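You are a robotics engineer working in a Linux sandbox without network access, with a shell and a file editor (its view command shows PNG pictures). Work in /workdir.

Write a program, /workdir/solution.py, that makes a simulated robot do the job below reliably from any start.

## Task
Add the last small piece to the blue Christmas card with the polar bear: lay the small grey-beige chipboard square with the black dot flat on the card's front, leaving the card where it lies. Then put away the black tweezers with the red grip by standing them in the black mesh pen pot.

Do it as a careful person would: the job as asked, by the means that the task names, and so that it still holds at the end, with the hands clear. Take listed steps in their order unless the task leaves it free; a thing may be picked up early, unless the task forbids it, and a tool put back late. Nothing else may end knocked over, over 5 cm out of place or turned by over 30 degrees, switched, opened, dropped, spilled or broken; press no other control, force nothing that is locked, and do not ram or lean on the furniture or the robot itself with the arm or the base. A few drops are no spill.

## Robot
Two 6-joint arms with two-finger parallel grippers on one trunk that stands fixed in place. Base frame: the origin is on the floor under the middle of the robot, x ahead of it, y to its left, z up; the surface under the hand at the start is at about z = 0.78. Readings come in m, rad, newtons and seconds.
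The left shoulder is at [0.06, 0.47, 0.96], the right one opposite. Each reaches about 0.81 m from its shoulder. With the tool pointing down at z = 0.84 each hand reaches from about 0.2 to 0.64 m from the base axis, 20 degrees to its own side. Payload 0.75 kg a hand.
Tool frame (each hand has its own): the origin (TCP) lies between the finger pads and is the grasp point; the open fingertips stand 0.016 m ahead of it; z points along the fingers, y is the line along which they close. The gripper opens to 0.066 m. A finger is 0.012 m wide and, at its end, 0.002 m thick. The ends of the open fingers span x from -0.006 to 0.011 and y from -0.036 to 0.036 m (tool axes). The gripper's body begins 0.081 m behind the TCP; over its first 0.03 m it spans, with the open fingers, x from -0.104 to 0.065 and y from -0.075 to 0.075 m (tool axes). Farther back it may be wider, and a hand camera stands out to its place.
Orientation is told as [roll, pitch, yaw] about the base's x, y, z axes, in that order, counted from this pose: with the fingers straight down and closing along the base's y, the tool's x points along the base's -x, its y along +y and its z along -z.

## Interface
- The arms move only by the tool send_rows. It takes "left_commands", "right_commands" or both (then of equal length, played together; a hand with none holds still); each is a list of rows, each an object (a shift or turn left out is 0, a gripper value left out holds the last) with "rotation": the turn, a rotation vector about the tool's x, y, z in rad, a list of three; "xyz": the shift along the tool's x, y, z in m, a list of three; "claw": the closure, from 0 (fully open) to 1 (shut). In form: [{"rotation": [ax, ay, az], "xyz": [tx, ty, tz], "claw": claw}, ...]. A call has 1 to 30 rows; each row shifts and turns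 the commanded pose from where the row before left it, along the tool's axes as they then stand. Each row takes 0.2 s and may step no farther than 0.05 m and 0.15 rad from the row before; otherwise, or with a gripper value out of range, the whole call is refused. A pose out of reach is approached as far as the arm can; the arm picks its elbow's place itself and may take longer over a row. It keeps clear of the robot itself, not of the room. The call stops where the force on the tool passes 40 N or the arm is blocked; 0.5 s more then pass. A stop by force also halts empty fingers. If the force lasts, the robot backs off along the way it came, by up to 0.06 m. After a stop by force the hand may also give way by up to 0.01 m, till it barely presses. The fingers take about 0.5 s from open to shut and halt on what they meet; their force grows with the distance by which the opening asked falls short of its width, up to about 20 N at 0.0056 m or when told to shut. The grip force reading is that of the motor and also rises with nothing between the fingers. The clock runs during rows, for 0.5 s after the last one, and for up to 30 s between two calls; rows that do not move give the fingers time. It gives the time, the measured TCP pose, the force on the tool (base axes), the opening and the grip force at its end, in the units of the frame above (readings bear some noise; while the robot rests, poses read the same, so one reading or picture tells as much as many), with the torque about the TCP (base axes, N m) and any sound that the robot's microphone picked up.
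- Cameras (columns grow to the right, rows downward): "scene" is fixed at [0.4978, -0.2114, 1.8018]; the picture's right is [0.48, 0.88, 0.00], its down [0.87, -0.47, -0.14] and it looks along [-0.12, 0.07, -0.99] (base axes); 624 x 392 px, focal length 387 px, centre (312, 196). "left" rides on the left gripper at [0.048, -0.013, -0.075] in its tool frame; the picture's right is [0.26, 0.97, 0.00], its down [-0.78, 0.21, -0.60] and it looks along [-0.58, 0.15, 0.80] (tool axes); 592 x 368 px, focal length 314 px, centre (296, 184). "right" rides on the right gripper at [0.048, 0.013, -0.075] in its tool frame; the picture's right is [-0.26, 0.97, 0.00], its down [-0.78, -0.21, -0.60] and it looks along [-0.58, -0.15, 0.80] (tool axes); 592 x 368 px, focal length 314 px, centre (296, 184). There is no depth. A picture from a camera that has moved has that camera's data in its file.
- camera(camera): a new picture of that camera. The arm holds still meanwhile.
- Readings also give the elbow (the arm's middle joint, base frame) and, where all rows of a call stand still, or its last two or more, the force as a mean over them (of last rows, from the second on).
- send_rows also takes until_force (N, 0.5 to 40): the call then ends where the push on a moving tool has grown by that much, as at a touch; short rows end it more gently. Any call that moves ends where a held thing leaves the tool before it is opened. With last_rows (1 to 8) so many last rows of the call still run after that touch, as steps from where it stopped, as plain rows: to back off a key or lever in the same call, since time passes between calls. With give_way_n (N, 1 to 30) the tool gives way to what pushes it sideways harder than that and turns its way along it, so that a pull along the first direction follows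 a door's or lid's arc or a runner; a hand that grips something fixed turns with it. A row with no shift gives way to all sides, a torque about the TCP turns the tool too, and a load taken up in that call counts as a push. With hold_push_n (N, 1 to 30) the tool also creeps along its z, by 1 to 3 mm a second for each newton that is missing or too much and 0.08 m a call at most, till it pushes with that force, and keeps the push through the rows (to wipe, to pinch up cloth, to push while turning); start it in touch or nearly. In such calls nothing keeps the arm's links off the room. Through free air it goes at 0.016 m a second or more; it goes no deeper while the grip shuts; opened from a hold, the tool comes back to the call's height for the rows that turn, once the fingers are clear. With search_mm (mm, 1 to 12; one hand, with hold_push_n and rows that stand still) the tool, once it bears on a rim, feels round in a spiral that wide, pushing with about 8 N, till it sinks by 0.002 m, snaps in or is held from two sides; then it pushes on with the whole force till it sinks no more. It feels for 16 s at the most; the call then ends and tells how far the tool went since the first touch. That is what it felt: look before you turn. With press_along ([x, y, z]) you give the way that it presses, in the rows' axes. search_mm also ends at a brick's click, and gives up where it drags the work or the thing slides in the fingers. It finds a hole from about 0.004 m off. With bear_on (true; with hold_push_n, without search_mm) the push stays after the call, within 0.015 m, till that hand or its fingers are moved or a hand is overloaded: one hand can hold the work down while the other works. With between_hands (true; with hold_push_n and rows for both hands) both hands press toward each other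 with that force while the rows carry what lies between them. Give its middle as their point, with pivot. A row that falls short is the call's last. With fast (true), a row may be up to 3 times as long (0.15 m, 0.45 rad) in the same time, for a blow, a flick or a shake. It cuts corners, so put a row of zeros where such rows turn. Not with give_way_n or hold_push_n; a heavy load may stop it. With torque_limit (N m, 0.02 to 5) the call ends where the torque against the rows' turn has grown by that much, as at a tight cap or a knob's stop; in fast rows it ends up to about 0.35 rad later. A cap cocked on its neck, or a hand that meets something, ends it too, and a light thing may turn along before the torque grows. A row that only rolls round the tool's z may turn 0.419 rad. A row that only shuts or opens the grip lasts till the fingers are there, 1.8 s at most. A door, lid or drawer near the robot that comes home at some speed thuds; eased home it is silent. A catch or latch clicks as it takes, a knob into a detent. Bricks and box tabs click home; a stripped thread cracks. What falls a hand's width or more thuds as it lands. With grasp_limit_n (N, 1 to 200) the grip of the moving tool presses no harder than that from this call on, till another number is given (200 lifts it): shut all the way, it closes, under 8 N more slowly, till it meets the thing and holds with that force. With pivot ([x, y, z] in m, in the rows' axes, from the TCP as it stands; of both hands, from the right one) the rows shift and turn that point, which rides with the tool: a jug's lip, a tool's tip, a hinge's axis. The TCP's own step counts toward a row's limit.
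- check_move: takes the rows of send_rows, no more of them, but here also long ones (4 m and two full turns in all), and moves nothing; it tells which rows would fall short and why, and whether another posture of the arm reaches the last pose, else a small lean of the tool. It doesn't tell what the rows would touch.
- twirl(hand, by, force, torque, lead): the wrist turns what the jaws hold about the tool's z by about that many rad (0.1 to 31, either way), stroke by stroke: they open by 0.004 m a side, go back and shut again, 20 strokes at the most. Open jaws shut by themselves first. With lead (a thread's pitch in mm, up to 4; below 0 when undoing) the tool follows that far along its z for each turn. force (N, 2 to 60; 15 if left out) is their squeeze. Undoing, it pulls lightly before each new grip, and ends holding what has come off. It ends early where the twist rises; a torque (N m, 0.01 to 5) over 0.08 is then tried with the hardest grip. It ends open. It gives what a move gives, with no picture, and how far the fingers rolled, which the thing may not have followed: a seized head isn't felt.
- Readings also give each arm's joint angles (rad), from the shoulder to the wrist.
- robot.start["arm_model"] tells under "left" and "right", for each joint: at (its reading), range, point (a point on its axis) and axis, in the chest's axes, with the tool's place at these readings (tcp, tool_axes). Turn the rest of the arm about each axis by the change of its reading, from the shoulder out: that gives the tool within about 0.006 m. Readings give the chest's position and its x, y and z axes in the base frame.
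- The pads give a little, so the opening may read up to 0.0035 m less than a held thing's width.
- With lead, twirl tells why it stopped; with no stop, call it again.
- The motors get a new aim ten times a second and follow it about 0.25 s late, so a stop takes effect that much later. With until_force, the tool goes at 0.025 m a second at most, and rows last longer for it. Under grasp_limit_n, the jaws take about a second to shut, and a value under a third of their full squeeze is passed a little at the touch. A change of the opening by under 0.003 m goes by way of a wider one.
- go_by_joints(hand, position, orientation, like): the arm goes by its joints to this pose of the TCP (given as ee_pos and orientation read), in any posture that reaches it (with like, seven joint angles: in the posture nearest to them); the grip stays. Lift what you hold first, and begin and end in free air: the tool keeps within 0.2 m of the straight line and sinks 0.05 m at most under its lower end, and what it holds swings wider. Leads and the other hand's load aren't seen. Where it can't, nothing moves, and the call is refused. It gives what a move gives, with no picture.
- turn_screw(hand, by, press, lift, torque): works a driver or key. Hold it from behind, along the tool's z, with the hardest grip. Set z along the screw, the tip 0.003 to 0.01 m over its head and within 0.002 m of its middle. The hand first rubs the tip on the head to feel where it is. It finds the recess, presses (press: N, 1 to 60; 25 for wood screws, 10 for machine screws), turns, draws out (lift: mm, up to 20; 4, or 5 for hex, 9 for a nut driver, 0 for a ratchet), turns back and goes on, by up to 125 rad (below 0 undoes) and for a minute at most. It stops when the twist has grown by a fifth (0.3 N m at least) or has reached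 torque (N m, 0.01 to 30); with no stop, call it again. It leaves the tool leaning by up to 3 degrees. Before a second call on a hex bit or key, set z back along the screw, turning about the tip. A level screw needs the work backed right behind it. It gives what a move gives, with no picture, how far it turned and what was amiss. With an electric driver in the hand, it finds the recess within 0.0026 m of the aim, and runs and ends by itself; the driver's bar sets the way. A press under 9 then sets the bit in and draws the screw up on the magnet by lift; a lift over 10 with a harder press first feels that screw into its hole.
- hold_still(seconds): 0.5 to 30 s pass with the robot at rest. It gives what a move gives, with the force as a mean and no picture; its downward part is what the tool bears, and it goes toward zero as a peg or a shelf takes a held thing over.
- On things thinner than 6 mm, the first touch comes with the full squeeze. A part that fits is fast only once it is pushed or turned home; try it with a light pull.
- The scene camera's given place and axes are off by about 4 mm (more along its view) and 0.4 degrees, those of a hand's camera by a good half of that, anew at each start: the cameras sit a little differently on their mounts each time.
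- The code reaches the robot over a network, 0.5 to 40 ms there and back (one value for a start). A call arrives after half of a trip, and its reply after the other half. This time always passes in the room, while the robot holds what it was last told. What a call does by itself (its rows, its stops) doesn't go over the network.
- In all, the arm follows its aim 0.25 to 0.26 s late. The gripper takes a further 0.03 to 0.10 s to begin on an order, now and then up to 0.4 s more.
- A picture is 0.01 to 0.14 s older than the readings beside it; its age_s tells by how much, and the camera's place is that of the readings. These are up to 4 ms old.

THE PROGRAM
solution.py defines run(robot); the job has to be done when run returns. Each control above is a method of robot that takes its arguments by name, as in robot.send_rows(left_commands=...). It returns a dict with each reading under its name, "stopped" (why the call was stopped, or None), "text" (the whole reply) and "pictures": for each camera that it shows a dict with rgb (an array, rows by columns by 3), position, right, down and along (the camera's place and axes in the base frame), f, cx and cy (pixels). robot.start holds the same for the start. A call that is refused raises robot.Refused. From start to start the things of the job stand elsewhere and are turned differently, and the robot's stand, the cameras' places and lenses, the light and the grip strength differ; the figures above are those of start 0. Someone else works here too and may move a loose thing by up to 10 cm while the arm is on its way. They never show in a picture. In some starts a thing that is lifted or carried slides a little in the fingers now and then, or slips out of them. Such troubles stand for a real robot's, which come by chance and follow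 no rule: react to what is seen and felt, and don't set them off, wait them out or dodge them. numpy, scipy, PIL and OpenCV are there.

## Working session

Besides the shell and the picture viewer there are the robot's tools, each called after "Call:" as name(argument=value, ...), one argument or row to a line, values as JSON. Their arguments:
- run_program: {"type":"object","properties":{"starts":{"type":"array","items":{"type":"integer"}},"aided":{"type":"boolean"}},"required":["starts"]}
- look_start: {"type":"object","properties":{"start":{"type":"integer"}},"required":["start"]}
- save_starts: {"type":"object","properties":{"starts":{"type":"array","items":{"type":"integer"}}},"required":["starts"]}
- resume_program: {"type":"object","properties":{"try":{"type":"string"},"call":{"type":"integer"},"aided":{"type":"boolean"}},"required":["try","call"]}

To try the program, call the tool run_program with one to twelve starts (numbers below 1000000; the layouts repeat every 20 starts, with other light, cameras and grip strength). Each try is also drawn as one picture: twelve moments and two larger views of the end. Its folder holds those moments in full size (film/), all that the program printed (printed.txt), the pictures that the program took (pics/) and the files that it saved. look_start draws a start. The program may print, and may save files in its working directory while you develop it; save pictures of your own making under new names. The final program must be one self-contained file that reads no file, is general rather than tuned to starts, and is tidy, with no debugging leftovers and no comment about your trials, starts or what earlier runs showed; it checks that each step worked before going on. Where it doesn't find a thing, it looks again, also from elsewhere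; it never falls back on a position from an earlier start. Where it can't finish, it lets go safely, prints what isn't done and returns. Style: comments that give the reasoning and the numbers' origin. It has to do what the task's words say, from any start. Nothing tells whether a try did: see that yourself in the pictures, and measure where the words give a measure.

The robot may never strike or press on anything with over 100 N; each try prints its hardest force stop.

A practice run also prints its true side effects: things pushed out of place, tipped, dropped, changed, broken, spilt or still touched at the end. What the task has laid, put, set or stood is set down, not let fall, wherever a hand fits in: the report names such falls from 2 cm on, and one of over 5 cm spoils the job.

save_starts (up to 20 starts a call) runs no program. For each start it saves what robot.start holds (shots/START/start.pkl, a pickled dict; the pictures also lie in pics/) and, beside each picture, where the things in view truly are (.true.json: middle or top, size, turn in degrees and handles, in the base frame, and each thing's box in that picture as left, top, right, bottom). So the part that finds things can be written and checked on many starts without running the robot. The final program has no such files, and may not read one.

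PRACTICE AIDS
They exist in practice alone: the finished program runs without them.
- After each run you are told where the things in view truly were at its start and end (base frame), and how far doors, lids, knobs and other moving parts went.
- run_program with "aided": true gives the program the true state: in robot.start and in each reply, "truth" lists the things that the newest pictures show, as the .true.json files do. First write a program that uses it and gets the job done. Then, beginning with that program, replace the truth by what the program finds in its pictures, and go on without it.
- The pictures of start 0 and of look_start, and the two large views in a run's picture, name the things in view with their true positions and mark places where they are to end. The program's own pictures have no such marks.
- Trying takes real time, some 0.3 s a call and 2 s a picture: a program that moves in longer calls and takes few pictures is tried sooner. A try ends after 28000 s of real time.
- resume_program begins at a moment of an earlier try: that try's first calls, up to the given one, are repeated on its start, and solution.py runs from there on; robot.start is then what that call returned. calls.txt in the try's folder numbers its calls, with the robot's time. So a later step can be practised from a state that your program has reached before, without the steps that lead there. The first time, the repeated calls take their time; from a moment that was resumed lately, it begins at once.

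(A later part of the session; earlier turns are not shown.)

Call:
run_program(
  starts=[182,183,184,185,186,187,188,189,190,191,192,193],
  aided=true,
)

```text
start 182: the program ran to its end; ended at 116 s after 67 calls; force stops 0; side effects: none; picture: runs/060_start182/film.png
truly, at the start (base frame, m): chipboard square middle [0.391, 0.155, 0.781], turned 160.0 degrees; tweezers middle [0.688, -0.189, 0.791], turned -99.0 degrees; pen pot middle [0.365, -0.376, 0.829], turned -160.0 degrees; ribbon bow middle [0.366, -0.008, 0.786], turned to -0.0 degrees (shut -4.0, open 60.0); ribbon bow middle [0.341, -0.025, 0.783], turned to -4.5 degrees (shut -9.0, open 60.0); card front middle [0.396, -0.002, 0.782], turned to -0.0 degrees (shut 0.0, open 172.0); wax pick middle [0.587, 0.013, 0.79], turned 99.0 degrees; feathery paper snowflake middle [0.637, -0.182, 0.786], turned -72.0 degrees; pick cap middle [0.641, -0.229, 0.791], turned 69.0 degrees
truly, at the end (base frame, m): chipboard square middle [0.401, 0.016, 0.785], turned 104.0 degrees; tweezers middle [0.342, -0.385, 0.841], turned -152.0 degrees; pen pot middle [0.365, -0.376, 0.829], turned -159.0 degrees; tweezer grip middle [0.345, -0.384, 0.849], turned to -0.0 degrees (shut 0.0, open 4.0); card offcut middle [0.525, 0.594, 0.784], turned -95.0 degrees; card offcut middle [0.525, 0.618, 0.784], turned -91.0 degrees; scrap tray middle [0.525, 0.63, 0.792], turned -90.0 degrees; card offcut middle [0.525, 0.642, 0.784], turned -87.0 degrees; card offcut middle [0.525, 0.666, 0.784], turned -83.0 degrees
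truly, parts that move: ribbon bow turns from -4 (shut) to 60 (open) degrees: -0 at the start, -4 to -0 on the way, -4 at the end; ribbon bow turns from -9 (shut) to 60 (open) degrees: -4.5 at the start, -4.5 to -4 on the way, -4.5 at the end; card front turns from 0 (shut) to 172 (open) degrees: -0 at the start, -0 to -0 on the way, -0 at the end; tweezer grip turns from 0 (shut) to 4 (open) degrees: -0 at the start, -0 to -0 on the way, -0 at the end; sequin box lid turns from 0 (shut) to 150 (open) degrees: -0 at the start, -0 to -0 on the way, -0 at the end

start 183: the program ran to its end; ended at 307 s after 181 calls; force stops 0; side effects: none; picture: runs/060_start183/film.png
truly, at the start (base frame, m): chipboard square middle [0.383, 0.049, 0.781], turned -1.0 degrees; tweezers middle [0.688, -0.189, 0.791], turned -99.0 degrees; pen pot middle [0.321, -0.287, 0.829], turned -111.0 degrees; card front middle [0.388, -0.069, 0.782], turned to -0.0 degrees (shut 0.0, open 172.0); ribbon bow middle [0.419, -0.066, 0.786], turned to -0.0 degrees (shut -4.0, open 60.0); ribbon bow middle [0.446, -0.051, 0.783], turned to -4.5 degrees (shut -9.0, open 60.0); pointed paper snowflake middle [0.608, -0.33, 0.786], turned -82.0 degrees; wax pick middle [0.587, 0.013, 0.79], turned 99.0 degrees; pick cap middle [0.641, -0.229, 0.791], turned 69.0 degrees; feathery paper snowflake middle [0.637, -0.182, 0.786], turned -72.0 degrees; pointed paper snowflake middle [0.661, -0.228, 0.786], turned -70.0 degrees; tweezer grip middle [0.686, -0.196, 0.796], turned to -0.0 degrees (shut 0.0, open 4.0)
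truly, at the end (base frame, m): chipboard square middle [0.376, -0.092, 0.785], turned 6.0 degrees; tweezers middle [0.301, -0.273, 0.841], turned 134.0 degrees; pen pot middle [0.32, -0.289, 0.829], turned -111.0 degrees; tweezer grip middle [0.302, -0.276, 0.849], turned to -0.0 degrees (shut 0.0, open 4.0)
truly, parts that move: card front turns from 0 (shut) to 172 (open) degrees: -0 at the start, -0 to -0 on the way, -0 at the end; ribbon bow turns from -4 (shut) to 60 (open) degrees: -0 at the start, -0 to -0 on the way, -0 at the end; ribbon bow turns from -9 (shut) to 60 (open) degrees: -4.5 at the start, -4.5 to -4.5 on the way, -4.5 at the end; tweezer grip turns from 0 (shut) to 4 (open) degrees: -0 at the start, -0 to 0.6 on the way, -0 at the end; sequin box lid turns from 0 (shut) to 150 (open) degrees: -0 at the start, -0 to -0 on the way, -0 at the end; ribbon bow turns from -4 (shut) to 60 (open) degrees: 0 at the start, 0 to 0.2 on the way, 0.2 at the end; ribbon bow turns from -9 (shut) to 60 (open) degrees: -3.4 at the start, -4.5 to -3.4 on the way, -4.4 at the end; ribbon bow turns from -4 (shut) to 60 (open) degrees: 0.3 at the start, 0.3 to 0.3 on the way, 0.3 at the end
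Setback: stopped in row 9 (right hand): the held thing left the tool; the commanded pose is now the measured one
Setback: stopped in row 3 (right hand): the held thing left the tool; the commanded pose is now the measured one
Setback: stopped in row 9 (right hand): the held thing left the tool; the commanded pose is now the measured one
Setback: stopped in row 13 (right hand): the held thing left the tool; the commanded pose is now the measured one

start 184: the program ran to its end; ended at 183 s after 119 calls; force stops 0; side effects: none; picture: runs/060_start184/film.png
truly, at the start (base frame, m): chipboard square middle [0.397, 0.176, 0.781], turned -56.0 degrees; tweezers middle [0.688, -0.189, 0.791], turned -99.0 degrees; pen pot middle [0.422, -0.325, 0.829], turned -126.0 degrees; card front middle [0.393, 0.021, 0.782], turned to -0.0 degrees (shut 0.0, open 172.0); ribbon bow middle [0.406, -0.007, 0.786], turned to -0.0 degrees (shut -4.0, open 60.0); ribbon bow middle [0.428, -0.028, 0.783], turned to -4.5 degrees (shut -9.0, open 60.0); wax pick middle [0.587, 0.013, 0.79], turned 99.0 degrees
truly, at the end (base frame, m): chipboard square middle [0.382, 0.012, 0.785], turned -64.0 degrees; christmas card middle [0.403, 0.014, 0.78], turned 117.0 degrees; tweezers middle [0.419, -0.319, 0.831], turned -171.0 degrees; pen pot middle [0.422, -0.325, 0.829], turned -126.0 degrees; tweezer grip middle [0.416, -0.325, 0.837], turned to -0.0 degrees (shut 0.0, open 4.0); card offcut middle [0.525, 0.594, 0.784], turned -95.0 degrees; card offcut middle [0.525, 0.618, 0.784], turned -91.0 degrees; scrap tray middle [0.525, 0.63, 0.792], turned -90.0 degrees; card offcut middle [0.525, 0.642, 0.784], turned -87.0 degrees; card offcut middle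 [0.525, 0.666, 0.784], turned -83.0 degrees
truly, parts that move: card front turns from 0 (shut) to 172 (open) degrees: -0 at the start, -0 to -0 on the way, -0 at the end; ribbon bow turns from -4 (shut) to 60 (open) degrees: -0 at the start, -0 to -0 on the way, -0 at the end; ribbon bow turns from -9 (shut) to 60 (open) degrees: -4.5 at the start, -4.5 to -4.5 on the way, -4.5 at the end; tweezer grip turns from 0 (shut) to 4 (open) degrees: -0 at the start, -0 to -0 on the way, -0 at the end; ribbon bow turns from -4 (shut) to 60 (open) degrees: 0 at the start, 0 to 0.1 on the way, 0.1 at the end; ribbon bow turns from -9 (shut) to 60 (open) degrees: -4.2 at the start, -4.5 to -4.2 on the way, -4.5 at the end; ribbon bow turns from -4 (shut) to 60 (open) degrees: 0.1 at the start, 0.1 to 0.1 on the way, 0.1 at the end; ribbon bow turns from -9 (shut) to 60 (open) degrees: -4.4 at the start, -4.4 to -4.4 on the way, -4.4 at the end
Setback: stopped in row 11 (left hand): the held thing left the tool; the commanded pose is now the measured one

start 185: the program ran to its end; ended at 177 s after 104 calls; force stops 0; side effects: none; picture: runs/060_start185/film.png
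truly, at the start (base frame, m): chipboard square middle [0.388, 0.221, 0.781], turned 165.0 degrees; tweezers middle [0.688, -0.189, 0.791], turned -99.0 degrees; pen pot middle [0.441, -0.239, 0.829], turned -70.0 degrees; ribbon bow middle [0.372, -0.069, 0.786], turned to -0.0 degrees (shut -4.0, open 60.0); ribbon bow middle [0.347, -0.086, 0.783], turned to -4.5 degrees (shut -9.0, open 60.0); card front middle [0.402, -0.063, 0.782], turned to -0.0 degrees (shut 0.0, open 172.0); pointed paper snowflake middle [0.608, -0.33, 0.786], turned -82.0 degrees; pick cap middle [0.641, -0.229, 0.791], turned 69.0 degrees; wax pick middle [0.587, 0.013, 0.79], turned 99.0 degrees; feathery paper snowflake middle [0.637, -0.182, 0.786], turned -72.0 degrees; pointed paper snowflake middle [0.661, -0.228, 0.786], turned -70.0 degrees; tweezer grip middle [0.686, -0.196, 0.796], turned to -0.0 degrees (shut 0.0, open 4.0)
truly, at the end (base frame, m): chipboard square middle [0.407, -0.033, 0.785], turned -162.0 degrees; tweezers middle [0.422, -0.224, 0.84], turned 151.0 degrees; pen pot middle [0.44, -0.238, 0.829], turned -70.0 degrees; card offcut middle [0.525, 0.594, 0.784], turned -95.0 degrees; card offcut middle [0.525, 0.618, 0.784], turned -91.0 degrees; tweezer grip middle [0.424, -0.226, 0.848], turned to -0.0 degrees (shut 0.0, open 4.0); scrap tray middle [0.525, 0.63, 0.792], turned -90.0 degrees; card offcut middle [0.525, 0.642, 0.784], turned -87.0 degrees; card offcut middle [0.525, 0.666, 0.784], turned -83.0 degrees
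truly, parts that move: ribbon bow turns from -4 (shut) to 60 (open) degrees: -0 at the start, -0 to 0.1 on the way, 0.1 at the end; ribbon bow turns from -9 (shut) to 60 (open) degrees: -4.5 at the start, -4.5 to -4.2 on the way, -4.5 at the end; card front turns from 0 (shut) to 172 (open) degrees: -0 at the start, -0 to -0 on the way, -0 at the end; tweezer grip turns from 0 (shut) to 4 (open) degrees: -0 at the start, -0 to 0.1 on the way, -0 at the end; sequin box lid turns from 0 (shut) to 150 (open) degrees: -0 at the start, -0 to -0 on the way, -0 at the end
Setback: stopped in row 5 (left hand): the held thing left the tool; the commanded pose is now the measured one

start 186: the program ran to its end; ended at 113 s after 67 calls; force stops 0; side effects: none; picture: runs/060_start186/film.png
truly, at the start (base frame, m): chipboard square middle [0.379, 0.224, 0.781], turned -124.0 degrees; tweezers middle [0.688, -0.189, 0.791], turned -99.0 degrees; pen pot middle [0.442, -0.39, 0.829], turned -121.0 degrees; card front middle [0.384, 0.001, 0.782], turned to -0.0 degrees (shut 0.0, open 172.0); ribbon bow middle [0.412, 0.015, 0.786], turned to -0.0 degrees (shut -4.0, open 60.0); ribbon bow middle [0.431, 0.039, 0.783], turned to -4.5 degrees (shut -9.0, open 60.0); wax pick middle [0.587, 0.013, 0.79], turned 99.0 degrees; feathery paper snowflake middle [0.637, -0.182, 0.786], turned -72.0 degrees; pick cap middle [0.641, -0.229, 0.791], turned 69.0 degrees; pointed paper snowflake middle [0.608, -0.33, 0.786], turned -82.0 degrees
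truly, at the end (base frame, m): chipboard square middle [0.379, -0.014, 0.785], turned -149.0 degrees; tweezers middle [0.432, -0.39, 0.831], turned -94.0 degrees; pen pot middle [0.44, -0.388, 0.829], turned -120.0 degrees; tweezer grip middle [0.437, -0.393, 0.838], turned to -0.0 degrees (shut 0.0, open 4.0); card offcut middle [0.525, 0.594, 0.784], turned -95.0 degrees; card offcut middle [0.525, 0.618, 0.784], turned -91.0 degrees; scrap tray middle [0.525, 0.63, 0.792], turned -90.0 degrees; card offcut middle [0.525, 0.642, 0.784], turned -87.0 degrees; card offcut middle [0.525, 0.666, 0.784], turned -83.0 degrees
truly, parts that move: card front turns from 0 (shut) to 172 (open) degrees: -0 at the start, -0 to -0 on the way, -0 at the end; ribbon bow turns from -4 (shut) to 60 (open) degrees: -0 at the start, -3.3 to -0 on the way, -3.2 at the end; ribbon bow turns from -9 (shut) to 60 (open) degrees: -4.5 at the start, -4.5 to -3.6 on the way, -3.6 at the end; tweezer grip turns from 0 (shut) to 4 (open) degrees: -0 at the start, -0 to -0 on the way, -0 at the end; sequin box lid turns from 0 (shut) to 150 (open) degrees: -0 at the start, -0 to -0 on the way, -0 at the end; ribbon bow turns from -4 (shut) to 60 (open) degrees: -3.2 at the start, -3.2 to -0.2 on the way, -3.2 at the end; ribbon bow turns from -9 (shut) to 60 (open) degrees: -3.8 at the start, -4.5 to -3.8 on the way, -4.5 at the end; ribbon bow turns from -4 (shut) to 60 (open) degrees: -3.2 at the start, -3.2 to -3.2 on the way, -3.2 at the end

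start 187: the program ran to its end; ended at 316 s after 189 calls; force stops 0; side effects: none; picture: runs/060_start187/film.png
truly, at the start (base frame, m): chipboard square middle [0.41, 0.149, 0.781], turned -99.0 degrees; tweezers middle [0.688, -0.139, 0.791], turned -99.0 degrees; pen pot middle [0.324, -0.271, 0.829], turned -122.0 degrees; ribbon bow middle [0.355, -0.04, 0.783], turned to -4.5 degrees (shut -9.0, open 60.0); ribbon bow middle [0.385, -0.04, 0.786], turned to -0.0 degrees (shut -4.0, open 60.0); card front middle [0.413, -0.053, 0.782], turned to -0.0 degrees (shut 0.0, open 172.0); pointed paper snowflake middle [0.608, -0.28, 0.786], turned -82.0 degrees; pick cap middle [0.641, -0.179, 0.791], turned 69.0 degrees; wax pick middle [0.587, 0.063, 0.79], turned 99.0 degrees; feathery paper snowflake middle [0.637, -0.132, 0.786], turned -72.0 degrees; pointed paper snowflake middle [0.661, -0.178, 0.786], turned -70.0 degrees; tweezer grip middle [0.686, -0.146, 0.796], turned to -0.0 degrees (shut 0.0, open 4.0)
truly, at the end (base frame, m): chipboard square middle [0.428, -0.053, 0.785], turned -112.0 degrees; christmas card middle [0.413, -0.054, 0.78], turned -22.0 degrees; tweezers middle [0.317, -0.276, 0.831], turned 146.0 degrees; pen pot middle [0.324, -0.271, 0.829], turned -122.0 degrees; tweezer grip middle [0.312, -0.279, 0.839], turned to -0.0 degrees (shut 0.0, open 4.0)
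truly, parts that move: ribbon bow turns from -9 (shut) to 60 (open) degrees: -4.5 at the start, -4.5 to -4.1 on the way, -4.1 at the end; ribbon bow turns from -4 (shut) to 60 (open) degrees: -0 at the start, -0 to -0 on the way, -0 at the end; card front turns from 0 (shut) to 172 (open) degrees: -0 at the start, -0 to -0 on the way, -0 at the end; tweezer grip turns from 0 (shut) to 4 (open) degrees: -0 at the start, -0 to 0.4 on the way, -0 at the end; sequin box lid turns from 0 (shut) to 150 (open) degrees: -0 at the start, -0 to -0 on the way, -0 at the end; ribbon bow turns from -4 (shut) to 60 (open) degrees: -3.3 at the start, -3.3 to 0.7 on the way, 0.7 at the end; ribbon bow turns from -9 (shut) to 60 (open) degrees: -4.1 at the start, -4.7 to -4 on the way, -4.7 at the end; ribbon bow turns from -4 (shut) to 60 (open) degrees: -3.1 at the start, -3.1 to -0.1 on the way, -0.1 at the end
Setback: stopped in row 8 (left hand): the held thing left the tool; the commanded pose is now the measured one
Setback: stopped in row 4 (left hand): the held thing left the tool; the commanded pose is now the measured one
Setback: stopped in row 15 (right hand): the held thing left the tool; the commanded pose is now the measured one

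start 188: the program ran to its end; ended at 142 s after 74 calls; force stops 0; side effects: none; picture: runs/060_start188/film.png
truly, at the start (base frame, m): chipboard square middle [0.402, 0.107, 0.781], turned 41.0 degrees; tweezers middle [0.688, -0.189, 0.791], turned -99.0 degrees; pen pot middle [0.449, -0.304, 0.829], turned -33.0 degrees; ribbon bow middle [0.432, -0.081, 0.783], turned to -4.5 degrees (shut -9.0, open 60.0); ribbon bow middle [0.422, -0.11, 0.786], turned to -0.0 degrees (shut -4.0, open 60.0); card front middle [0.401, -0.133, 0.782], turned to -0.0 degrees (shut 0.0, open 172.0); wax pick middle [0.587, 0.013, 0.79], turned 99.0 degrees
truly, at the end (base frame, m): chipboard square middle [0.409, -0.15, 0.785], turned -40.0 degrees; tweezers middle [0.422, -0.299, 0.841], turned -167.0 degrees; pen pot middle [0.448, -0.304, 0.829], turned -33.0 degrees; tweezer grip middle [0.423, -0.303, 0.848], turned to -0.0 degrees (shut 0.0, open 4.0)
truly, parts that move: ribbon bow turns from -9 (shut) to 60 (open) degrees: -4.5 at the start, -4.5 to -4.5 on the way, -4.5 at the end; ribbon bow turns from -4 (shut) to 60 (open) degrees: -0 at the start, -4 to -0 on the way, -4 at the end; card front turns from 0 (shut) to 172 (open) degrees: -0 at the start, -0 to -0 on the way, -0 at the end; tweezer grip turns from 0 (shut) to 4 (open) degrees: -0 at the start, -0 to -0 on the way, -0 at the end; sequin box lid turns from 0 (shut) to 150 (open) degrees: -0 at the start, -0 to -0 on the way, -0 at the end; ribbon bow turns from -9 (shut) to 60 (open) degrees: -3.8 at the start, -4.5 to -3.8 on the way, -4.5 at the end; ribbon bow turns from -4 (shut) to 60 (open) degrees: -4 at the start, -4 to -0.9 on the way, -4 at the end

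start 189: the program ran to its end; ended at 118 s after 70 calls; force stops 0; side effects: none; picture: runs/060_start189/film.png
truly, at the start (base frame, m): chipboard square middle [0.369, 0.217, 0.781], turned 180.0 degrees; tweezers middle [0.688, -0.189, 0.791], turned -99.0 degrees; pen pot middle [0.339, -0.24, 0.829], turned 168.0 degrees; card front middle [0.385, -0.002, 0.782], turned to -0.0 degrees (shut 0.0, open 172.0); ribbon bow middle [0.38, -0.062, 0.783], turned to -4.5 degrees (shut -9.0, open 60.0); ribbon bow middle [0.376, -0.032, 0.786], turned to -0.0 degrees (shut -4.0, open 60.0); wax pick middle [0.587, 0.013, 0.79], turned 99.0 degrees; feathery paper snowflake middle [0.637, -0.182, 0.786], turned -72.0 degrees; pick cap middle [0.641, -0.23, 0.791], turned 69.0 degrees; pointed paper snowflake middle [0.608, -0.33, 0.786], turned -82.0 degrees
truly, at the end (base frame, m): chipboard square middle [0.372, 0.013, 0.785], turned 163.0 degrees; tweezers middle [0.334, -0.236, 0.83], turned 175.0 degrees; pen pot middle [0.336, -0.239, 0.829], turned 169.0 degrees; tweezer grip middle [0.33, -0.241, 0.837], turned to -0.0 degrees (shut 0.0, open 4.0)
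truly, parts that move: card front turns from 0 (shut) to 172 (open) degrees: -0 at the start, -0 to -0 on the way, -0 at the end; ribbon bow turns from -9 (shut) to 60 (open) degrees: -4.5 at the start, -4.5 to -4.5 on the way, -4.5 at the end; ribbon bow turns from -4 (shut) to 60 (open) degrees: -0 at the start, -0 to -0 on the way, -0 at the end; tweezer grip turns from 0 (shut) to 4 (open) degrees: -0 at the start, -0 to -0 on the way, -0 at the end; sequin box lid turns from 0 (shut) to 150 (open) degrees: -0 at the start, -0 to -0 on the way, -0 at the end; ribbon bow turns from -4 (shut) to 60 (open) degrees: -0.1 at the start, -0.1 to 0.1 on the way, 0.1 at the end; ribbon bow turns from -9 (shut) to 60 (open) degrees: -4.4 at the start, -4.5 to -4.4 on the way, -4.5 at the end; ribbon bow turns from -9 (shut) to 60 (open) degrees: -4.5 at the start, -4.5 to -4.5 on the way, -4.5 at the end

start 190: the program ran to its end; ended at 181 s after 101 calls; force stops 0; side effects: none; picture: runs/060_start190/film.png
truly, at the start (base frame, m): chipboard square middle [0.378, 0.258, 0.781], turned 107.0 degrees; tweezers middle [0.688, -0.139, 0.791], turned -99.0 degrees; pen pot middle [0.428, -0.351, 0.829], turned -8.0 degrees; ribbon bow middle [0.331, 0.124, 0.783], turned to -4.5 degrees (shut -9.0, open 60.0); ribbon bow middle [0.357, 0.107, 0.786], turned to -0.0 degrees (shut -4.0, open 60.0); card front middle [0.373, 0.081, 0.782], turned to -0.0 degrees (shut 0.0, open 172.0); wax pick middle [0.587, 0.063, 0.79], turned 99.0 degrees; pointed paper snowflake middle [0.608, -0.28, 0.786], turned -82.0 degrees; pick cap middle [0.641, -0.18, 0.791], turned 69.0 degrees; feathery paper snowflake middle [0.637, -0.132, 0.786], turned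 -72.0 degrees
truly, at the end (base frame, m): chipboard square middle [0.393, 0.077, 0.785], turned 127.0 degrees; tweezers middle [0.421, -0.373, 0.843], turned 78.0 degrees; pen pot middle [0.427, -0.351, 0.829], turned -8.0 degrees; tweezer grip middle [0.42, -0.376, 0.834], turned to -0.0 degrees (shut 0.0, open 4.0); card offcut middle [0.525, 0.644, 0.784], turned -95.0 degrees; card offcut middle [0.525, 0.668, 0.784], turned -91.0 degrees; scrap tray middle [0.525, 0.68, 0.792], turned -90.0 degrees
truly, parts that move: ribbon bow turns from -9 (shut) to 60 (open) degrees: -4.5 at the start, -4.5 to -4.3 on the way, -4.3 at the end; ribbon bow turns from -4 (shut) to 60 (open) degrees: -0 at the start, -0 to -0 on the way, 0 at the end; card front turns from 0 (shut) to 172 (open) degrees: -0 at the start, -0 to -0 on the way, -0 at the end; tweezer grip turns from 0 (shut) to 4 (open) degrees: -0 at the start, -0 to 1.4 on the way, -0 at the end; sequin box lid turns from 0 (shut) to 150 (open) degrees: -0 at the start, -0 to -0 on the way, -0 at the end; ribbon bow turns from -4 (shut) to 60 (open) degrees: 0.1 at the start, 0.1 to 0.1 on the way, 0.1 at the end; ribbon bow turns from -9 (shut) to 60 (open) degrees: -4.5 at the start, -4.5 to -4.5 on the way, -4.5 at the end; ribbon bow turns from -4 (shut) to 60 (open) degrees: 0.1 at the start, 0.1 to 0.1 on the way, 0.1 at the end
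Setback: stopped in row 9 (right hand): the held thing left the tool; the commanded pose is now the measured one

start 191: the program ran to its end; ended at 118 s after 70 calls; force stops 0; side effects: none; picture: runs/060_start191/film.png
truly, at the start (base frame, m): chipboard square middle [0.371, 0.196, 0.781], turned 51.0 degrees; tweezers middle [0.688, -0.189, 0.791], turned -99.0 degrees; pen pot middle [0.385, -0.243, 0.829], turned -127.0 degrees; card front middle [0.377, 0.033, 0.782], turned to -0.0 degrees (shut 0.0, open 172.0); ribbon bow middle [0.382, 0.003, 0.786], turned to -0.0 degrees (shut -4.0, open 60.0); ribbon bow middle [0.399, -0.023, 0.783], turned to -4.5 degrees (shut -9.0, open 60.0); pointed paper snowflake middle [0.608, -0.33, 0.786], turned -82.0 degrees; pick cap middle [0.641, -0.23, 0.791], turned 69.0 degrees; feathery paper snowflake middle [0.637, -0.182, 0.786], turned -72.0 degrees; pointed paper snowflake middle [0.661, -0.228, 0.786], turned -70.0 degrees; tweezer grip middle [0.686, -0.196, 0.796], turned to -0.0 degrees (shut 0.0, open 4.0); wax pick middle [0.587, 0.013, 0.79], turned 99.0 degrees; glue bottle middle [0.73, -0.219, 0.811], turned 0.0 degrees; nozzle cap middle [0.728, -0.147, 0.811], turned -10.0 degrees
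truly, at the end (base frame, m): chipboard square middle [0.36, 0.04, 0.785], turned 14.0 degrees; tweezers middle [0.365, -0.24, 0.838], turned -173.0 degrees; pen pot middle [0.385, -0.243, 0.829], turned -127.0 degrees; tweezer grip middle [0.367, -0.242, 0.847], turned to -0.0 degrees (shut 0.0, open 4.0); card offcut middle [0.525, 0.594, 0.784], turned -95.0 degrees; card offcut middle [0.525, 0.618, 0.784], turned -91.0 degrees; scrap tray middle [0.525, 0.63, 0.792], turned -90.0 degrees; card offcut middle [0.525, 0.642, 0.784], turned -87.0 degrees; card offcut middle [0.525, 0.666, 0.784], turned -83.0 degrees
truly, parts that move: card front turns from 0 (shut) to 172 (open) degrees: -0 at the start, -0 to -0 on the way, -0 at the end; ribbon bow turns from -4 (shut) to 60 (open) degrees: -0 at the start, -4 to -0 on the way, -4 at the end; ribbon bow turns from -9 (shut) to 60 (open) degrees: -4.5 at the start, -4.5 to -4.1 on the way, -4.1 at the end; tweezer grip turns from 0 (shut) to 4 (open) degrees: -0 at the start, -0 to -0 on the way, -0 at the end; ribbon bow turns from -4 (shut) to 60 (open) degrees: -4 at the start, -4 to -4 on the way, -4 at the end; ribbon bow turns from -9 (shut) to 60 (open) degrees: -4.5 at the start, -4.5 to -4.5 on the way, -4.5 at the end; sequin box lid turns from 0 (shut) to 150 (open) degrees: -0 at the start, -0 to -0 on the way, -0 at the end

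start 192: the program ran to its end; ended at 164 s after 95 calls; force stops 0; side effects: none; picture: runs/060_start192/film.png
truly, at the start (base frame, m): chipboard square middle [0.388, 0.224, 0.781], turned 176.0 degrees; tweezers middle [0.688, -0.189, 0.791], turned -99.0 degrees; pen pot middle [0.406, -0.375, 0.829], turned -6.0 degrees; card front middle [0.387, -0.004, 0.782], turned to -0.0 degrees (shut 0.0, open 172.0); ribbon bow middle [0.375, -0.032, 0.786], turned to -0.0 degrees (shut -4.0, open 60.0); ribbon bow middle [0.375, -0.063, 0.783], turned to -4.5 degrees (shut -9.0, open 60.0); wax pick middle [0.587, 0.013, 0.79], turned 99.0 degrees
truly, at the end (base frame, m): chipboard square middle [0.384, 0.012, 0.785], turned 161.0 degrees; tweezers middle [0.402, -0.374, 0.831], turned -149.0 degrees; pen pot middle [0.406, -0.375, 0.829], turned -6.0 degrees; tweezer grip middle [0.402, -0.375, 0.84], turned to -0.0 degrees (shut 0.0, open 4.0); card offcut middle [0.525, 0.594, 0.784], turned -95.0 degrees; scrap tray middle [0.525, 0.63, 0.792], turned -90.0 degrees
truly, parts that move: card front turns from 0 (shut) to 172 (open) degrees: -0 at the start, -0 to -0 on the way, -0 at the end; ribbon bow turns from -4 (shut) to 60 (open) degrees: -0 at the start, -4 to -0 on the way, -4 at the end; ribbon bow turns from -9 (shut) to 60 (open) degrees: -4.5 at the start, -4.5 to -4.5 on the way, -4.5 at the end; tweezer grip turns from 0 (shut) to 4 (open) degrees: -0 at the start, -0 to 0.6 on the way, -0 at the end; sequin box lid turns from 0 (shut) to 150 (open) degrees: -0 at the start, -0 to -0 on the way, -0 at the end; ribbon bow turns from -4 (shut) to 60 (open) degrees: -4 at the start, -4 to -4 on the way, -4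 at the end; ribbon bow turns from -9 (shut) to 60 (open) degrees: -4.1 at the start, -4.1 to -4.1 on the way, -4.1 at the end; ribbon bow turns from -4 (shut) to 60 (open) degrees: -4 at the start, -4 to -4 on the way, -4 at the end
Setback: stopped in row 17 (left hand): the held thing left the tool; the commanded pose is now the measured one

start 193: the program ran to its end; ended at 124 s after 74 calls; force stops 0; side effects: none; picture: runs/060_start193/film.png
truly, at the start (base frame, m): chipboard square middle [0.378, 0.184, 0.781], turned -26.0 degrees; tweezers middle [0.688, -0.189, 0.791], turned -99.0 degrees; pen pot middle [0.393, -0.297, 0.829], turned 166.0 degrees; ribbon bow middle [0.321, 0.051, 0.783], turned to -4.5 degrees (shut -9.0, open 60.0); ribbon bow middle [0.351, 0.056, 0.786], turned to -0.0 degrees (shut -4.0, open 60.0); card front middle [0.381, 0.048, 0.782], turned to -0.0 degrees (shut 0.0, open 172.0); pointed paper snowflake middle [0.608, -0.33, 0.786], turned -82.0 degrees; pick cap middle [0.641, -0.229, 0.791], turned 69.0 degrees; feathery paper snowflake middle [0.637, -0.182, 0.786], turned -72.0 degrees; wax pick middle [0.587, 0.013, 0.79], turned 99.0 degrees; pointed paper snowflake middle [0.661, -0.228, 0.786], turned -70.0 degrees; tweezer grip middle [0.686, -0.196, 0.796], turned to -0.0 degrees (shut 0.0, open 4.0); glue bottle middle [0.73, -0.219, 0.811], turned 0.0 degrees
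truly, at the end (base frame, m): chipboard square middle [0.397, 0.056, 0.785], turned -12.0 degrees; tweezers middle [0.387, -0.293, 0.83], turned -155.0 degrees; pen pot middle [0.393, -0.298, 0.829], turned 165.0 degrees; tweezer grip middle [0.387, -0.298, 0.837], turned to -0.0 degrees (shut 0.0, open 4.0)
truly, parts that move: ribbon bow turns from -9 (shut) to 60 (open) degrees: -4.5 at the start, -4.5 to -4.5 on the way, -4.5 at the end; ribbon bow turns from -4 (shut) to 60 (open) degrees: -0 at the start, -0 to 0.1 on the way, 0.1 at the end; card front turns from 0 (shut) to 172 (open) degrees: -0 at the start, -0 to -0 on the way, -0 at the end; tweezer grip turns from 0 (shut) to 4 (open) degrees: -0 at the start, -0 to -0 on the way, -0 at the end; sequin box lid turns from 0 (shut) to 150 (open) degrees: -0 at the start, -0 to -0 on the way, -0 at the end; ribbon bow turns from -9 (shut) to 60 (open) degrees: -4.1 at the start, -4.5 to -4.1 on the way, -4.5 at the end; ribbon bow turns from -4 (shut) to 60 (open) degrees: 0.1 at the start, 0.1 to 0.1 on the way, 0.1 at the end
```

View /workdir/runs/060_start183/film.png

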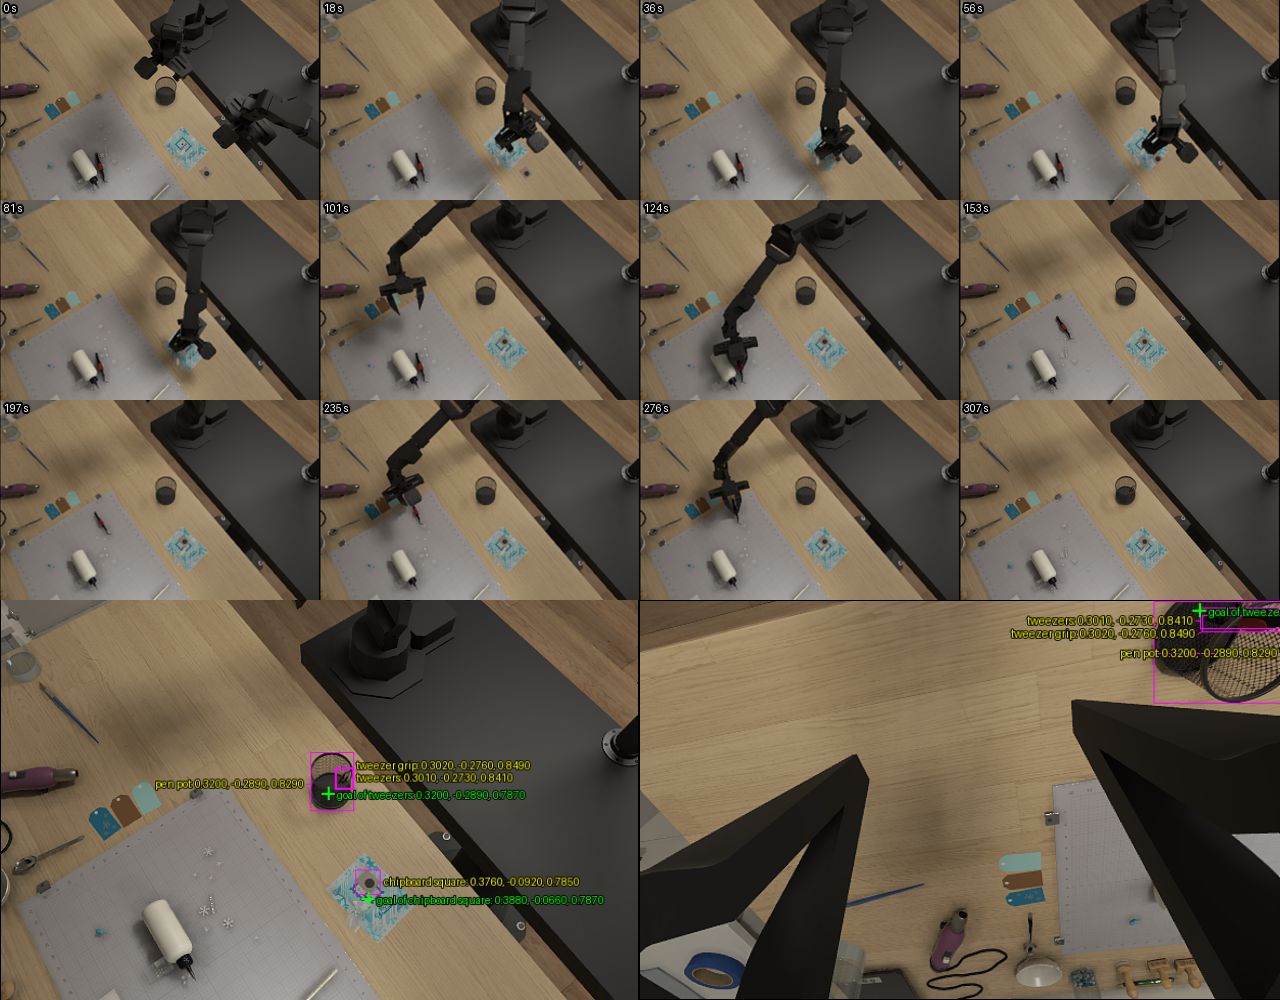

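```bash
cd /workdir && python3 dev/endstate.py 060 2>&1 | tail -15; cat dev/endstate.py | head -40
```

```text
060_start182 sq local [-17.   8.] z 0.785 tilt 0 | card moved 1.0 | tw foot/top [0.781, 0.9] pot moved 0.0
060_start183 sq local [-22.  15.] z 0.785 tilt 0 | card moved 1.0 | tw foot/top [0.782, 0.9] pot moved 2.0
060_start184 sq local [-18.   7.] z 0.785 tilt 0 | card moved 11.0 | tw foot/top [0.777, 0.885] pot moved 0.0
060_start185 sq local [-29.  11.] z 0.785 tilt 0 | card moved 1.0 | tw foot/top [0.781, 0.899] pot moved 1.0
060_start186 sq local [-11.  12.] z 0.785 tilt 0 | card moved 0.0 | tw foot/top [0.776, 0.885] pot moved 3.0
060_start187 sq local [-4. 13.] z 0.785 tilt 0 | card moved 1.0 | tw foot/top [0.776, 0.887] pot moved 0.0
060_start188 sq local [-15.   9.] z 0.785 tilt 0 | card moved 2.0 | tw foot/top [0.781, 0.901] pot moved 1.0
060_start189 sq local [-17.  11.] z 0.785 tilt 0 | card moved 1.0 | tw foot/top [0.776, 0.884] pot moved 3.0
060_start190 sq local [-13.  13.] z 0.785 tilt 0 | card moved 2.0 | tw foot/top [0.783, 0.902] pot moved 1.0
060_start191 sq local [-15.   9.] z 0.785 tilt 0 | card moved 1.0 | tw foot/top [0.78, 0.897] pot moved 0.0
060_start192 sq local [-14.  11.] z 0.785 tilt 0 | card moved 6.0 | tw foot/top [0.779, 0.883] pot moved 0.0
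060_start193 sq local [-12.  13.] z 0.785 tilt 0 | card moved 1.0 | tw foot/top [0.776, 0.885] pot moved 1.0
import sys,glob,pickle,numpy as np
for d in sorted(sum((glob.glob(f'/workdir/runs/{r}_*') for r in sys.argv[1:]),[])):
    L=pickle.load(open(d+'/log.pkl','rb')); last={}; first={}
    for e in L:
        for t in e['r'].get('truth',[]):
            last[t['name']]=t; first.setdefault(t['name'],t)
    c=last['card front']; s=last['chipboard square']; t=last['tweezers']; p=last['pen pot']
    x=np.array(c['centre'])-c['pivot']; x[2]=0; ax=np.array(c['axis']); x-=ax*(x@ax); x/=np.linalg.norm(x); y=np.cross([0,0,1],x)
    o=np.array(s['centre'])-c['centre']
    print(d[-12:],'sq local',np.round([o@x*1e3,o@y*1e3]),'z',s['centre'][2],'tilt',s['tilt'],'| card moved',np.round(np.linalg.norm(np.subtract(c['centre'],first['card front']['centre']))*1e3),'| tw foot/top',t.get('foot_top_z'),'pot moved',np.round(np.linalg.norm(np.subtract(p['centre'],first['pen pot']['centre']))*1e3))
```

```bash
cd /workdir && cut -c1-230 runs/060_start184/trace.txt | sed -n 1,110p
```

```text
chipboar[0.397, 0.176, 0.781] y-56.0 t0 tweezers[0.688, -0.189, 0.791] y-99.0 t2 pen pot[0.422, -0.325, 0.829] y-126.0 t0 card fro[0.393, 0.021, 0.782] yNone tNone
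#1(1) t5.3 l move to [0.25   0.5201 1.0999] err [0.1 2.6 0.1] deg [-0.2  0.1  0.1] F [-6.0, -2.5, -8.6] w66.0/0.0  
#2(1) t9.6 r move to [ 0.25   -0.5199  1.0999] err [ 2.  -0.8 -0.5] deg [0.5 0.1 0.2] F [-5.0, 3.6, -5.9] w66.0/0.1  
    find_square [394.  180.9 780. ] y305.7
    find_card [392.  26. 780.] y28.0
    find_pot [ 422. -324.  780.] y0.0
#4(1) t15.4 l move to [0.3788 0.202  0.93  ] err [1.2 1.4 0.4] deg [-0.2 -0.5  0.2] F [-8.2, 8.9, 0.0] w66.0/0.0  
#5(1) t16.7 l move to [0.3788 0.202  0.896 ] err [-1.7  0.4 -1. ] deg [0.1 0.2 0. ] F [0.6, -0.6, 6.6] w66.0/0.0  
#6(1) t16.7 l look  w66.0/0.0  
    find_square [395.3 170.9 780. ] y306.6
#7(1) t18.3 l move to [0.3976 0.1676 0.851 ] err [ 0.1  0.6 -0.4] deg [ 0.2  0.3 -0.1] F [-9.4, 10.1, 2.1] w66.0/0.1  
#8(1) t18.3 l look  w66.0/0.1  
    find_square [394.8 172.1 780. ] y306.8
#8(0) t18.3 l level twist [ 2.1 -0.2 -0.5] rise -1.1 w66.0/0.1  
    find_square [395.  174.8 780. ] y306.0
#9(1) t20.1 l set_opening  w50.0/0.0  
#11(2) t22.9 l move to [0.3973 0.1716 0.809 ] err [-0.6 -0.4 -0.9] deg [-0.1  0.2  0.1] F [-1.3, -0.4, -8.4] w50.0/0.1  
#12(1) t22.9 l look  w50.0/0.1  
    find_square [396.2 175.1 780. ] y306.3
#13(1) t24.1 l move to [0.3986 0.1719 0.809 ] err [-0.4 -0.2 -0.4] deg [ 0.  -0.1 -0.1] F [-5.9, 5.2, -3.8] w50.0/0.0  
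#14(1) t24.1 l look  w50.0/0.0  
    find_square [396.1 174.7 780. ] y306.1
#16(2) t27.0 l touch_down to [0.3985 0.1715 0.796 ] err [-1.   0.5  0.5] deg [ 0.1 -0.  -0.5] F [-1.7, 1.8, 2.5] w50.0/0.1  
#17(1) t27.0 l look  w50.0/0.1  
    find_square [395.7 175.  780. ] y305.8
#18(1) t29.1 l set_opening  w35.5/8.4  
#19(1) t30.0 l set_opening  w35.5/8.8  
#19(2) t30.0 l grip  w35.5/8.8  
#20(1) t31.6 l move to [0.3974 0.1715 0.8192] err [ 1.1 -0.3  0.9] deg [ 0.  -0.1  0.2] F [1.8, -3.1, -9.5] w35.5/8.7  chipboar[0.398, 0.175, 0.805] y-56.0 t0
#21(1) t34.3 l move to [0.3764 0.0256 0.819 ] err [ 0.7 14.3 -6.2] deg [0.4 0.3 0.8] F [10.7, -14.3, -1.7] w25.5/0.0 ! chipboar[0.383, 0.054, 0.785] y-62.0 t3
Setback: stopped in row 11 (left hand): the held thing left the tool; the commanded pose is now the measured one
#22(1) t35.2 l set_opening  w11.2/0.0  
#23(1) t36.1 l set_opening  w0.0/0.1  
#24(1) t37.0 l set_opening  w0.0/0.0  
#24(3) t37.0 l grip  w0.0/0.0  
#25(1) t38.1 l set_opening  w20.0/0.0  
#27(2) t41.0 l move to [0.3768 0.0404 0.8145] err [-0.7 -0.7 -1.9] deg [-0.3  0.  -0.1] F [-2.6, 1.1, 4.0] w20.0/0.1  
#28(1) t42.1 l set_opening  w32.0/0.0  
#29(1) t44.0 l move to [0.3762 0.0404 0.8363] err [ 0.3  0.5 -0.5] deg [0. 0. 0.] F [5.4, -6.8, -8.1] w32.0/0.1  
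#30(1) t45.5 l move to [0.3769 0.0405 0.93  ] err [ 0.   1.2 -1. ] deg [-0.  -0.2  0.3] F [0.8, -0.5, -8.8] w32.0/0.0  
#31(1) t50.1 l move to [0.25   0.5201 1.0999] err [-1.1  2.3 -0.6] deg [-0.4 -0.1  0.1] F [-6.0, -3.3, -8.8] w32.0/0.0  
#32(1) t52.0 l set_opening  w66.0/0.0  
    find_square [378.8  61.6 780. ] y301.8
    find_card [392.  26. 780.] y28.0
    find_pot [ 422. -324.  780.] y0.0
#34(1) t58.7 l move to [0.3651 0.0837 0.93  ] err [0.6 1.  0.8] deg [ 0.2 -0.3  0.3] F [-11.3, 15.5, -2.5] w66.0/0.1  
#35(1) t60.0 l move to [0.3651 0.0837 0.896 ] err [ 0.   0.7 -0.1] deg [ 0.  -0.5 -0. ] F [1.5, -1.4, 5.0] w66.0/0.0  
#36(1) t60.0 l look  w66.0/0.0  
    find_square [381.1  47.5 780. ] y299.8
#37(1) t61.6 l move to [0.3832 0.0441 0.851 ] err [-0.7  0.8 -0.8] deg [-0.1  0.1 -0.1] F [-11.4, 17.5, 0.8] w66.0/0.0  
#38(1) t61.6 l look  w66.0/0.0  
    find_square [379.4  50.7 786. ] y299.7
#38(0) t61.6 l level twist [ 1.8 -0.2  0.1] rise -1.6 w66.0/0.0  
    find_square [379.3  53.  786. ] y299.7
#39(1) t63.8 l set_opening  w49.8/0.1  
#43(4) t68.8 l move to [0.3813 0.0495 0.815 ] err [-0.4 -0.1 -1. ] deg [-0.1 -0.   0.1] F [8.6, -9.9, 0.0] w49.8/0.0  
#44(1) t68.8 l look  w49.8/0.0  
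    find_square [382.4  51.3 780. ] y299.7
#45(1) t70.0 l move to [0.3843 0.0479 0.809 ] err [-0.7  0.4 -0.4] deg [0.1 0.2 0. ] F [-11.8, 14.5, 2.5] w49.8/0.2  
#46(1) t70.0 l look  w49.8/0.2  
    find_square [382.3  51.  780. ] y299.6
#48(2) t72.9 l touch_down to [0.3843 0.0475 0.796 ] err [ 0.8 -1.1  4.3] deg [-0.6 -0.4 -0.2] F [-2.4, 4.6, 3.6] w49.8/0.0  chipboar[0.384, 0.052, 0.784] y-62.0 t3 card fro[0.394, 0.019, 0.782] yNone tNone
#49(1) t74.2 l move to [0.3851 0.0464 0.8133] err [ 0.3 -0.4  1. ] deg [0.1 0.2 0.1] F [3.0, -2.6, -8.9] w49.8/0.0  chipboar[0.384, 0.052, 0.785] y-62.0 t3
#50(1) t75.1 l set_opening  w46.7/0.0  
#51(1) t76.4 l move to [0.3882 0.0406 0.809 ] err [-0.4  0.  -0.7] deg [-0.1 -0.1 -0. ] F [-13.6, 16.2, 1.2] w46.7/0.0  
#52(1) t76.4 l look  w46.7/0.0  
    find_square [383.   49.6 780. ] y299.6
#54(2) t79.3 l touch_down to [0.389  0.0392 0.796 ] err [ 1.1 -1.9  5.4] deg [-0.4 -0.4 -0.2] F [-11.4, 15.1, 0.0] w46.7/0.1  chipboar[0.386, 0.049, 0.785] y-63.0 t3 card fro[0.396, 0.016, 0.782] yNone tNone
#55(1) t80.7 l move to [0.3901 0.0373 0.8144] err [0.6 0.  1.9] deg [-0.2 -0.2 -0. ] F [5.0, -5.3, -7.5] w46.7/0.0  
#56(1) t81.6 l set_opening  w46.7/0.1  
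#57(1) t83.1 l move to [0.381  0.0531 0.809 ] err [-0.3 -1.2  0.2] deg [ 0.1 -0.1 -0.2] F [12.8, -17.6, -5.7] w46.7/0.1  
#58(1) t83.1 l look  w46.7/0.1  
    find_square [386.4  46.5 780. ] y299.4
#59(1) t84.2 l move to [0.3844 0.0499 0.809 ] err [-0.7  0.3 -0.2] deg [ 0.1  0.  -0.2] F [-13.3, 15.8, 2.1] w46.7/0.0  
#60(1) t84.2 l look  w46.7/0.0  
    find_square [385.7  46.4 780. ] y299.6
#62(2) t87.1 l touch_down to [0.3837 0.0498 0.796 ] err [ 0.5 -0.5  3.5] deg [-0.5 -0.2 -0.2] F [3.1, -3.8, 5.5] w46.7/0.1  chipboar[0.388, 0.046, 0.784] y-63.0 t3 card fro[0.397, 0.013, 0.782] yNone tNone
#63(1) t87.1 l look  w46.7/0.1  
    find_square [386.7  44.3 780. ] y299.7
#64(1) t88.9 l set_opening  w35.5/8.5  chipboar[0.387, 0.044, 0.785] y-63.0 t3 card fro[0.401, 0.014, 0.782] yNone tNone
#65(1) t89.8 l set_opening  w35.5/8.3  
#65(2) t89.8 l grip  w35.5/8.3  
#66(1) t91.3 l move to [0.3827 0.048  0.819 ] err [ 0.4 -0.3  1. ] deg [0.  0.2 0. ] F [0.5, 0.1, -9.3] w35.5/8.5  chipboar[0.388, 0.044, 0.808] y-63.0 t3 card fro[0.401, 0.015, 0.782] yNone tNone
#67(1) t92.7 l move to [0.3764 0.0256 0.819 ] err [-1.2  0.8 -0.6] deg [-0.  -0.1  0. ] F [-11.3, 17.9, 1.6] w35.5/8.9  chipboar[0.38, 0.023, 0.807] y-64.0 t3
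#68(1) t92.7 l look  w35.5/8.9  
    find_card [392.  16. 780.] y25.0
#69(1) t94.4 l move to [0.3765 0.0165 0.808 ] err [ 0.3  0.4 -1.4] deg [0.2 0.  0. ] F [-12.8, 18.5, 2.4] w35.5/9.1  chipboar[0.382, 0.013, 0.795] y-64.0 t3
#73(4) t99.5 l touch_down to [0.3765 0.0165 0.801 ] err [ 0.6 -0.7 -3.4] deg [-0.3 -0.1  0.1] F [-0.4, 0.9, 4.2] w35.5/8.7  chipboar[0.382, 0.012, 0.786] y-64.0 t3 card fro[0.401, 0.013, 0.782] yNone tNone
#74(1) t100.6 l move to [0.3771 0.0158 0.7986] err [-0.2  0.4  2.5] deg [-0.2  0.1 -0. ] F [15.4, -20.7, -4.8] w35.5/8.4  chipboar[0.382, 0.012, 0.789] y-64.0 t3 card fro[0.401, 0.014, 0.782] yNone tNone
#75(1) t101.5 l set_opening  w44.5/0.1  chipboar[0.382, 0.012, 0.785] y-64.0 t0
#76(1) t102.8 l move to [0.3777 0.017  0.8161] err [-0.6  0.8 -0.9] deg [0.2 0.2 0. ] F [0.9, -1.8, -8.8] w44.5/0.1  
#77(1) t103.9 l set_opening  w66.0/0.1  
#78(1) t105.4 l move to [0.3625 0.043  0.901 ] err [-0.4  1.1 -1.7] deg [-0.1  0.1  0.2] F [12.2, -18.5, -3.1] w66.0/0.1  
#79(1) t105.4 l look  w66.0/0.1  
    find_square [377.7  13.9 786. ] y297.9
    find_card [396.  16. 780.] y28.0
#80(1) t107.0 l move to [0.3621 0.0442 0.93  ] err [-0.7  1.  -0.5] deg [ 0.2  0.1 -0.1] F [0.6, -1.2, -9.1] w66.0/0.1  
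#81(1) t111.7 l move to [0.25   0.5201 1.0999] err [-0.6  2.   2.4] deg [-0.2 -0.1 -0. ] F [-6.2, -3.3, -8.9] w66.0/0.1  
    find_pot [ 422. -324.  780.] y0.0
    shows_in_pot False
    find_square [381.3  15.9 786. ] y299.2
    find_card [400.  18. 780.] y28.0
    find_tweezers [ 689.1 -190.5  786. ] y76.0
#83(1) t118.7 r move to [ 0.6071 -0.3408  0.93  ] err [-0.4 -0.9  1.3] deg [-0.2  0.  -0. ] F [-18.2, -1.1, 0.4] w66.0/0.1  
#84(1) t120.2 r move to [ 0.6324 -0.2984  0.8764] err [0.4 0.9 0.2] deg [-0.   0.  -0.1] F [-18.8, -2.8, 3.1] w66.0/0.0  
#85(1) t120.2 r look  w66.0/0.0  
    find_tweezers [ 667.1 -208.2  786. ] y82.0
#86(1) t121.7 r move to [ 0.6323 -0.2732  0.8458] err [-0.4 -0.7  0.7] deg [-0.2  0.1  0. ] F [-17.6, -3.6, 4.9] w66.0/0.0  
#87(1) t121.7 r look  w66.0/0.0  
    find_tweezers [ 666.4 -206.8  786. ] y82.0
```

```bash
cd /workdir && python3 dev/endstate.py 029 030 031 038 046 048 060 2>&1 | awk '{for(i=1;i<=NF;i++) if($i=="moved" && $(i-1)=="card") {if ($(i+1)>3) print}}' | cut -c1-110
```

```text
029_start117 sq local [-1. 20.] z 0.785 tilt 0 | card moved 5.0 | tw foot/top [0.78, 0.896] pot moved 0.0
030_start129 sq local [-20.  15.] z 0.785 tilt 0 | card moved 6.0 | tw foot/top [0.782, 0.898] pot moved 1.0
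030_start130 sq local [-11.  12.] z 0.785 tilt 0 | card moved 4.0 | tw foot/top [0.776, 0.885] pot moved 3.0
038_start148 sq local [ 47. -61.] z 0.782 tilt 2 | card moved 30.0 | tw foot/top [0.786, 0.796] pot moved 0.0
038_start150 sq local [-13.  13.] z 0.785 tilt 0 | card moved 5.0 | tw foot/top [0.776, 0.885] pot moved 3.0
038_start154 sq local [ -2. -88.] z 0.781 tilt 0 | card moved 26.0 | tw foot/top [0.786, 0.796] pot moved 0.0
046_start160 sq local [-12.  15.] z 0.785 tilt 0 | card moved 6.0 | tw foot/top [0.782, 0.898] pot moved 0.0
060_start184 sq local [-18.   7.] z 0.785 tilt 0 | card moved 11.0 | tw foot/top [0.777, 0.885] pot moved 0.0
060_start192 sq local [-14.  11.] z 0.785 tilt 0 | card moved 6.0 | tw foot/top [0.779, 0.883] pot moved 0.0
```

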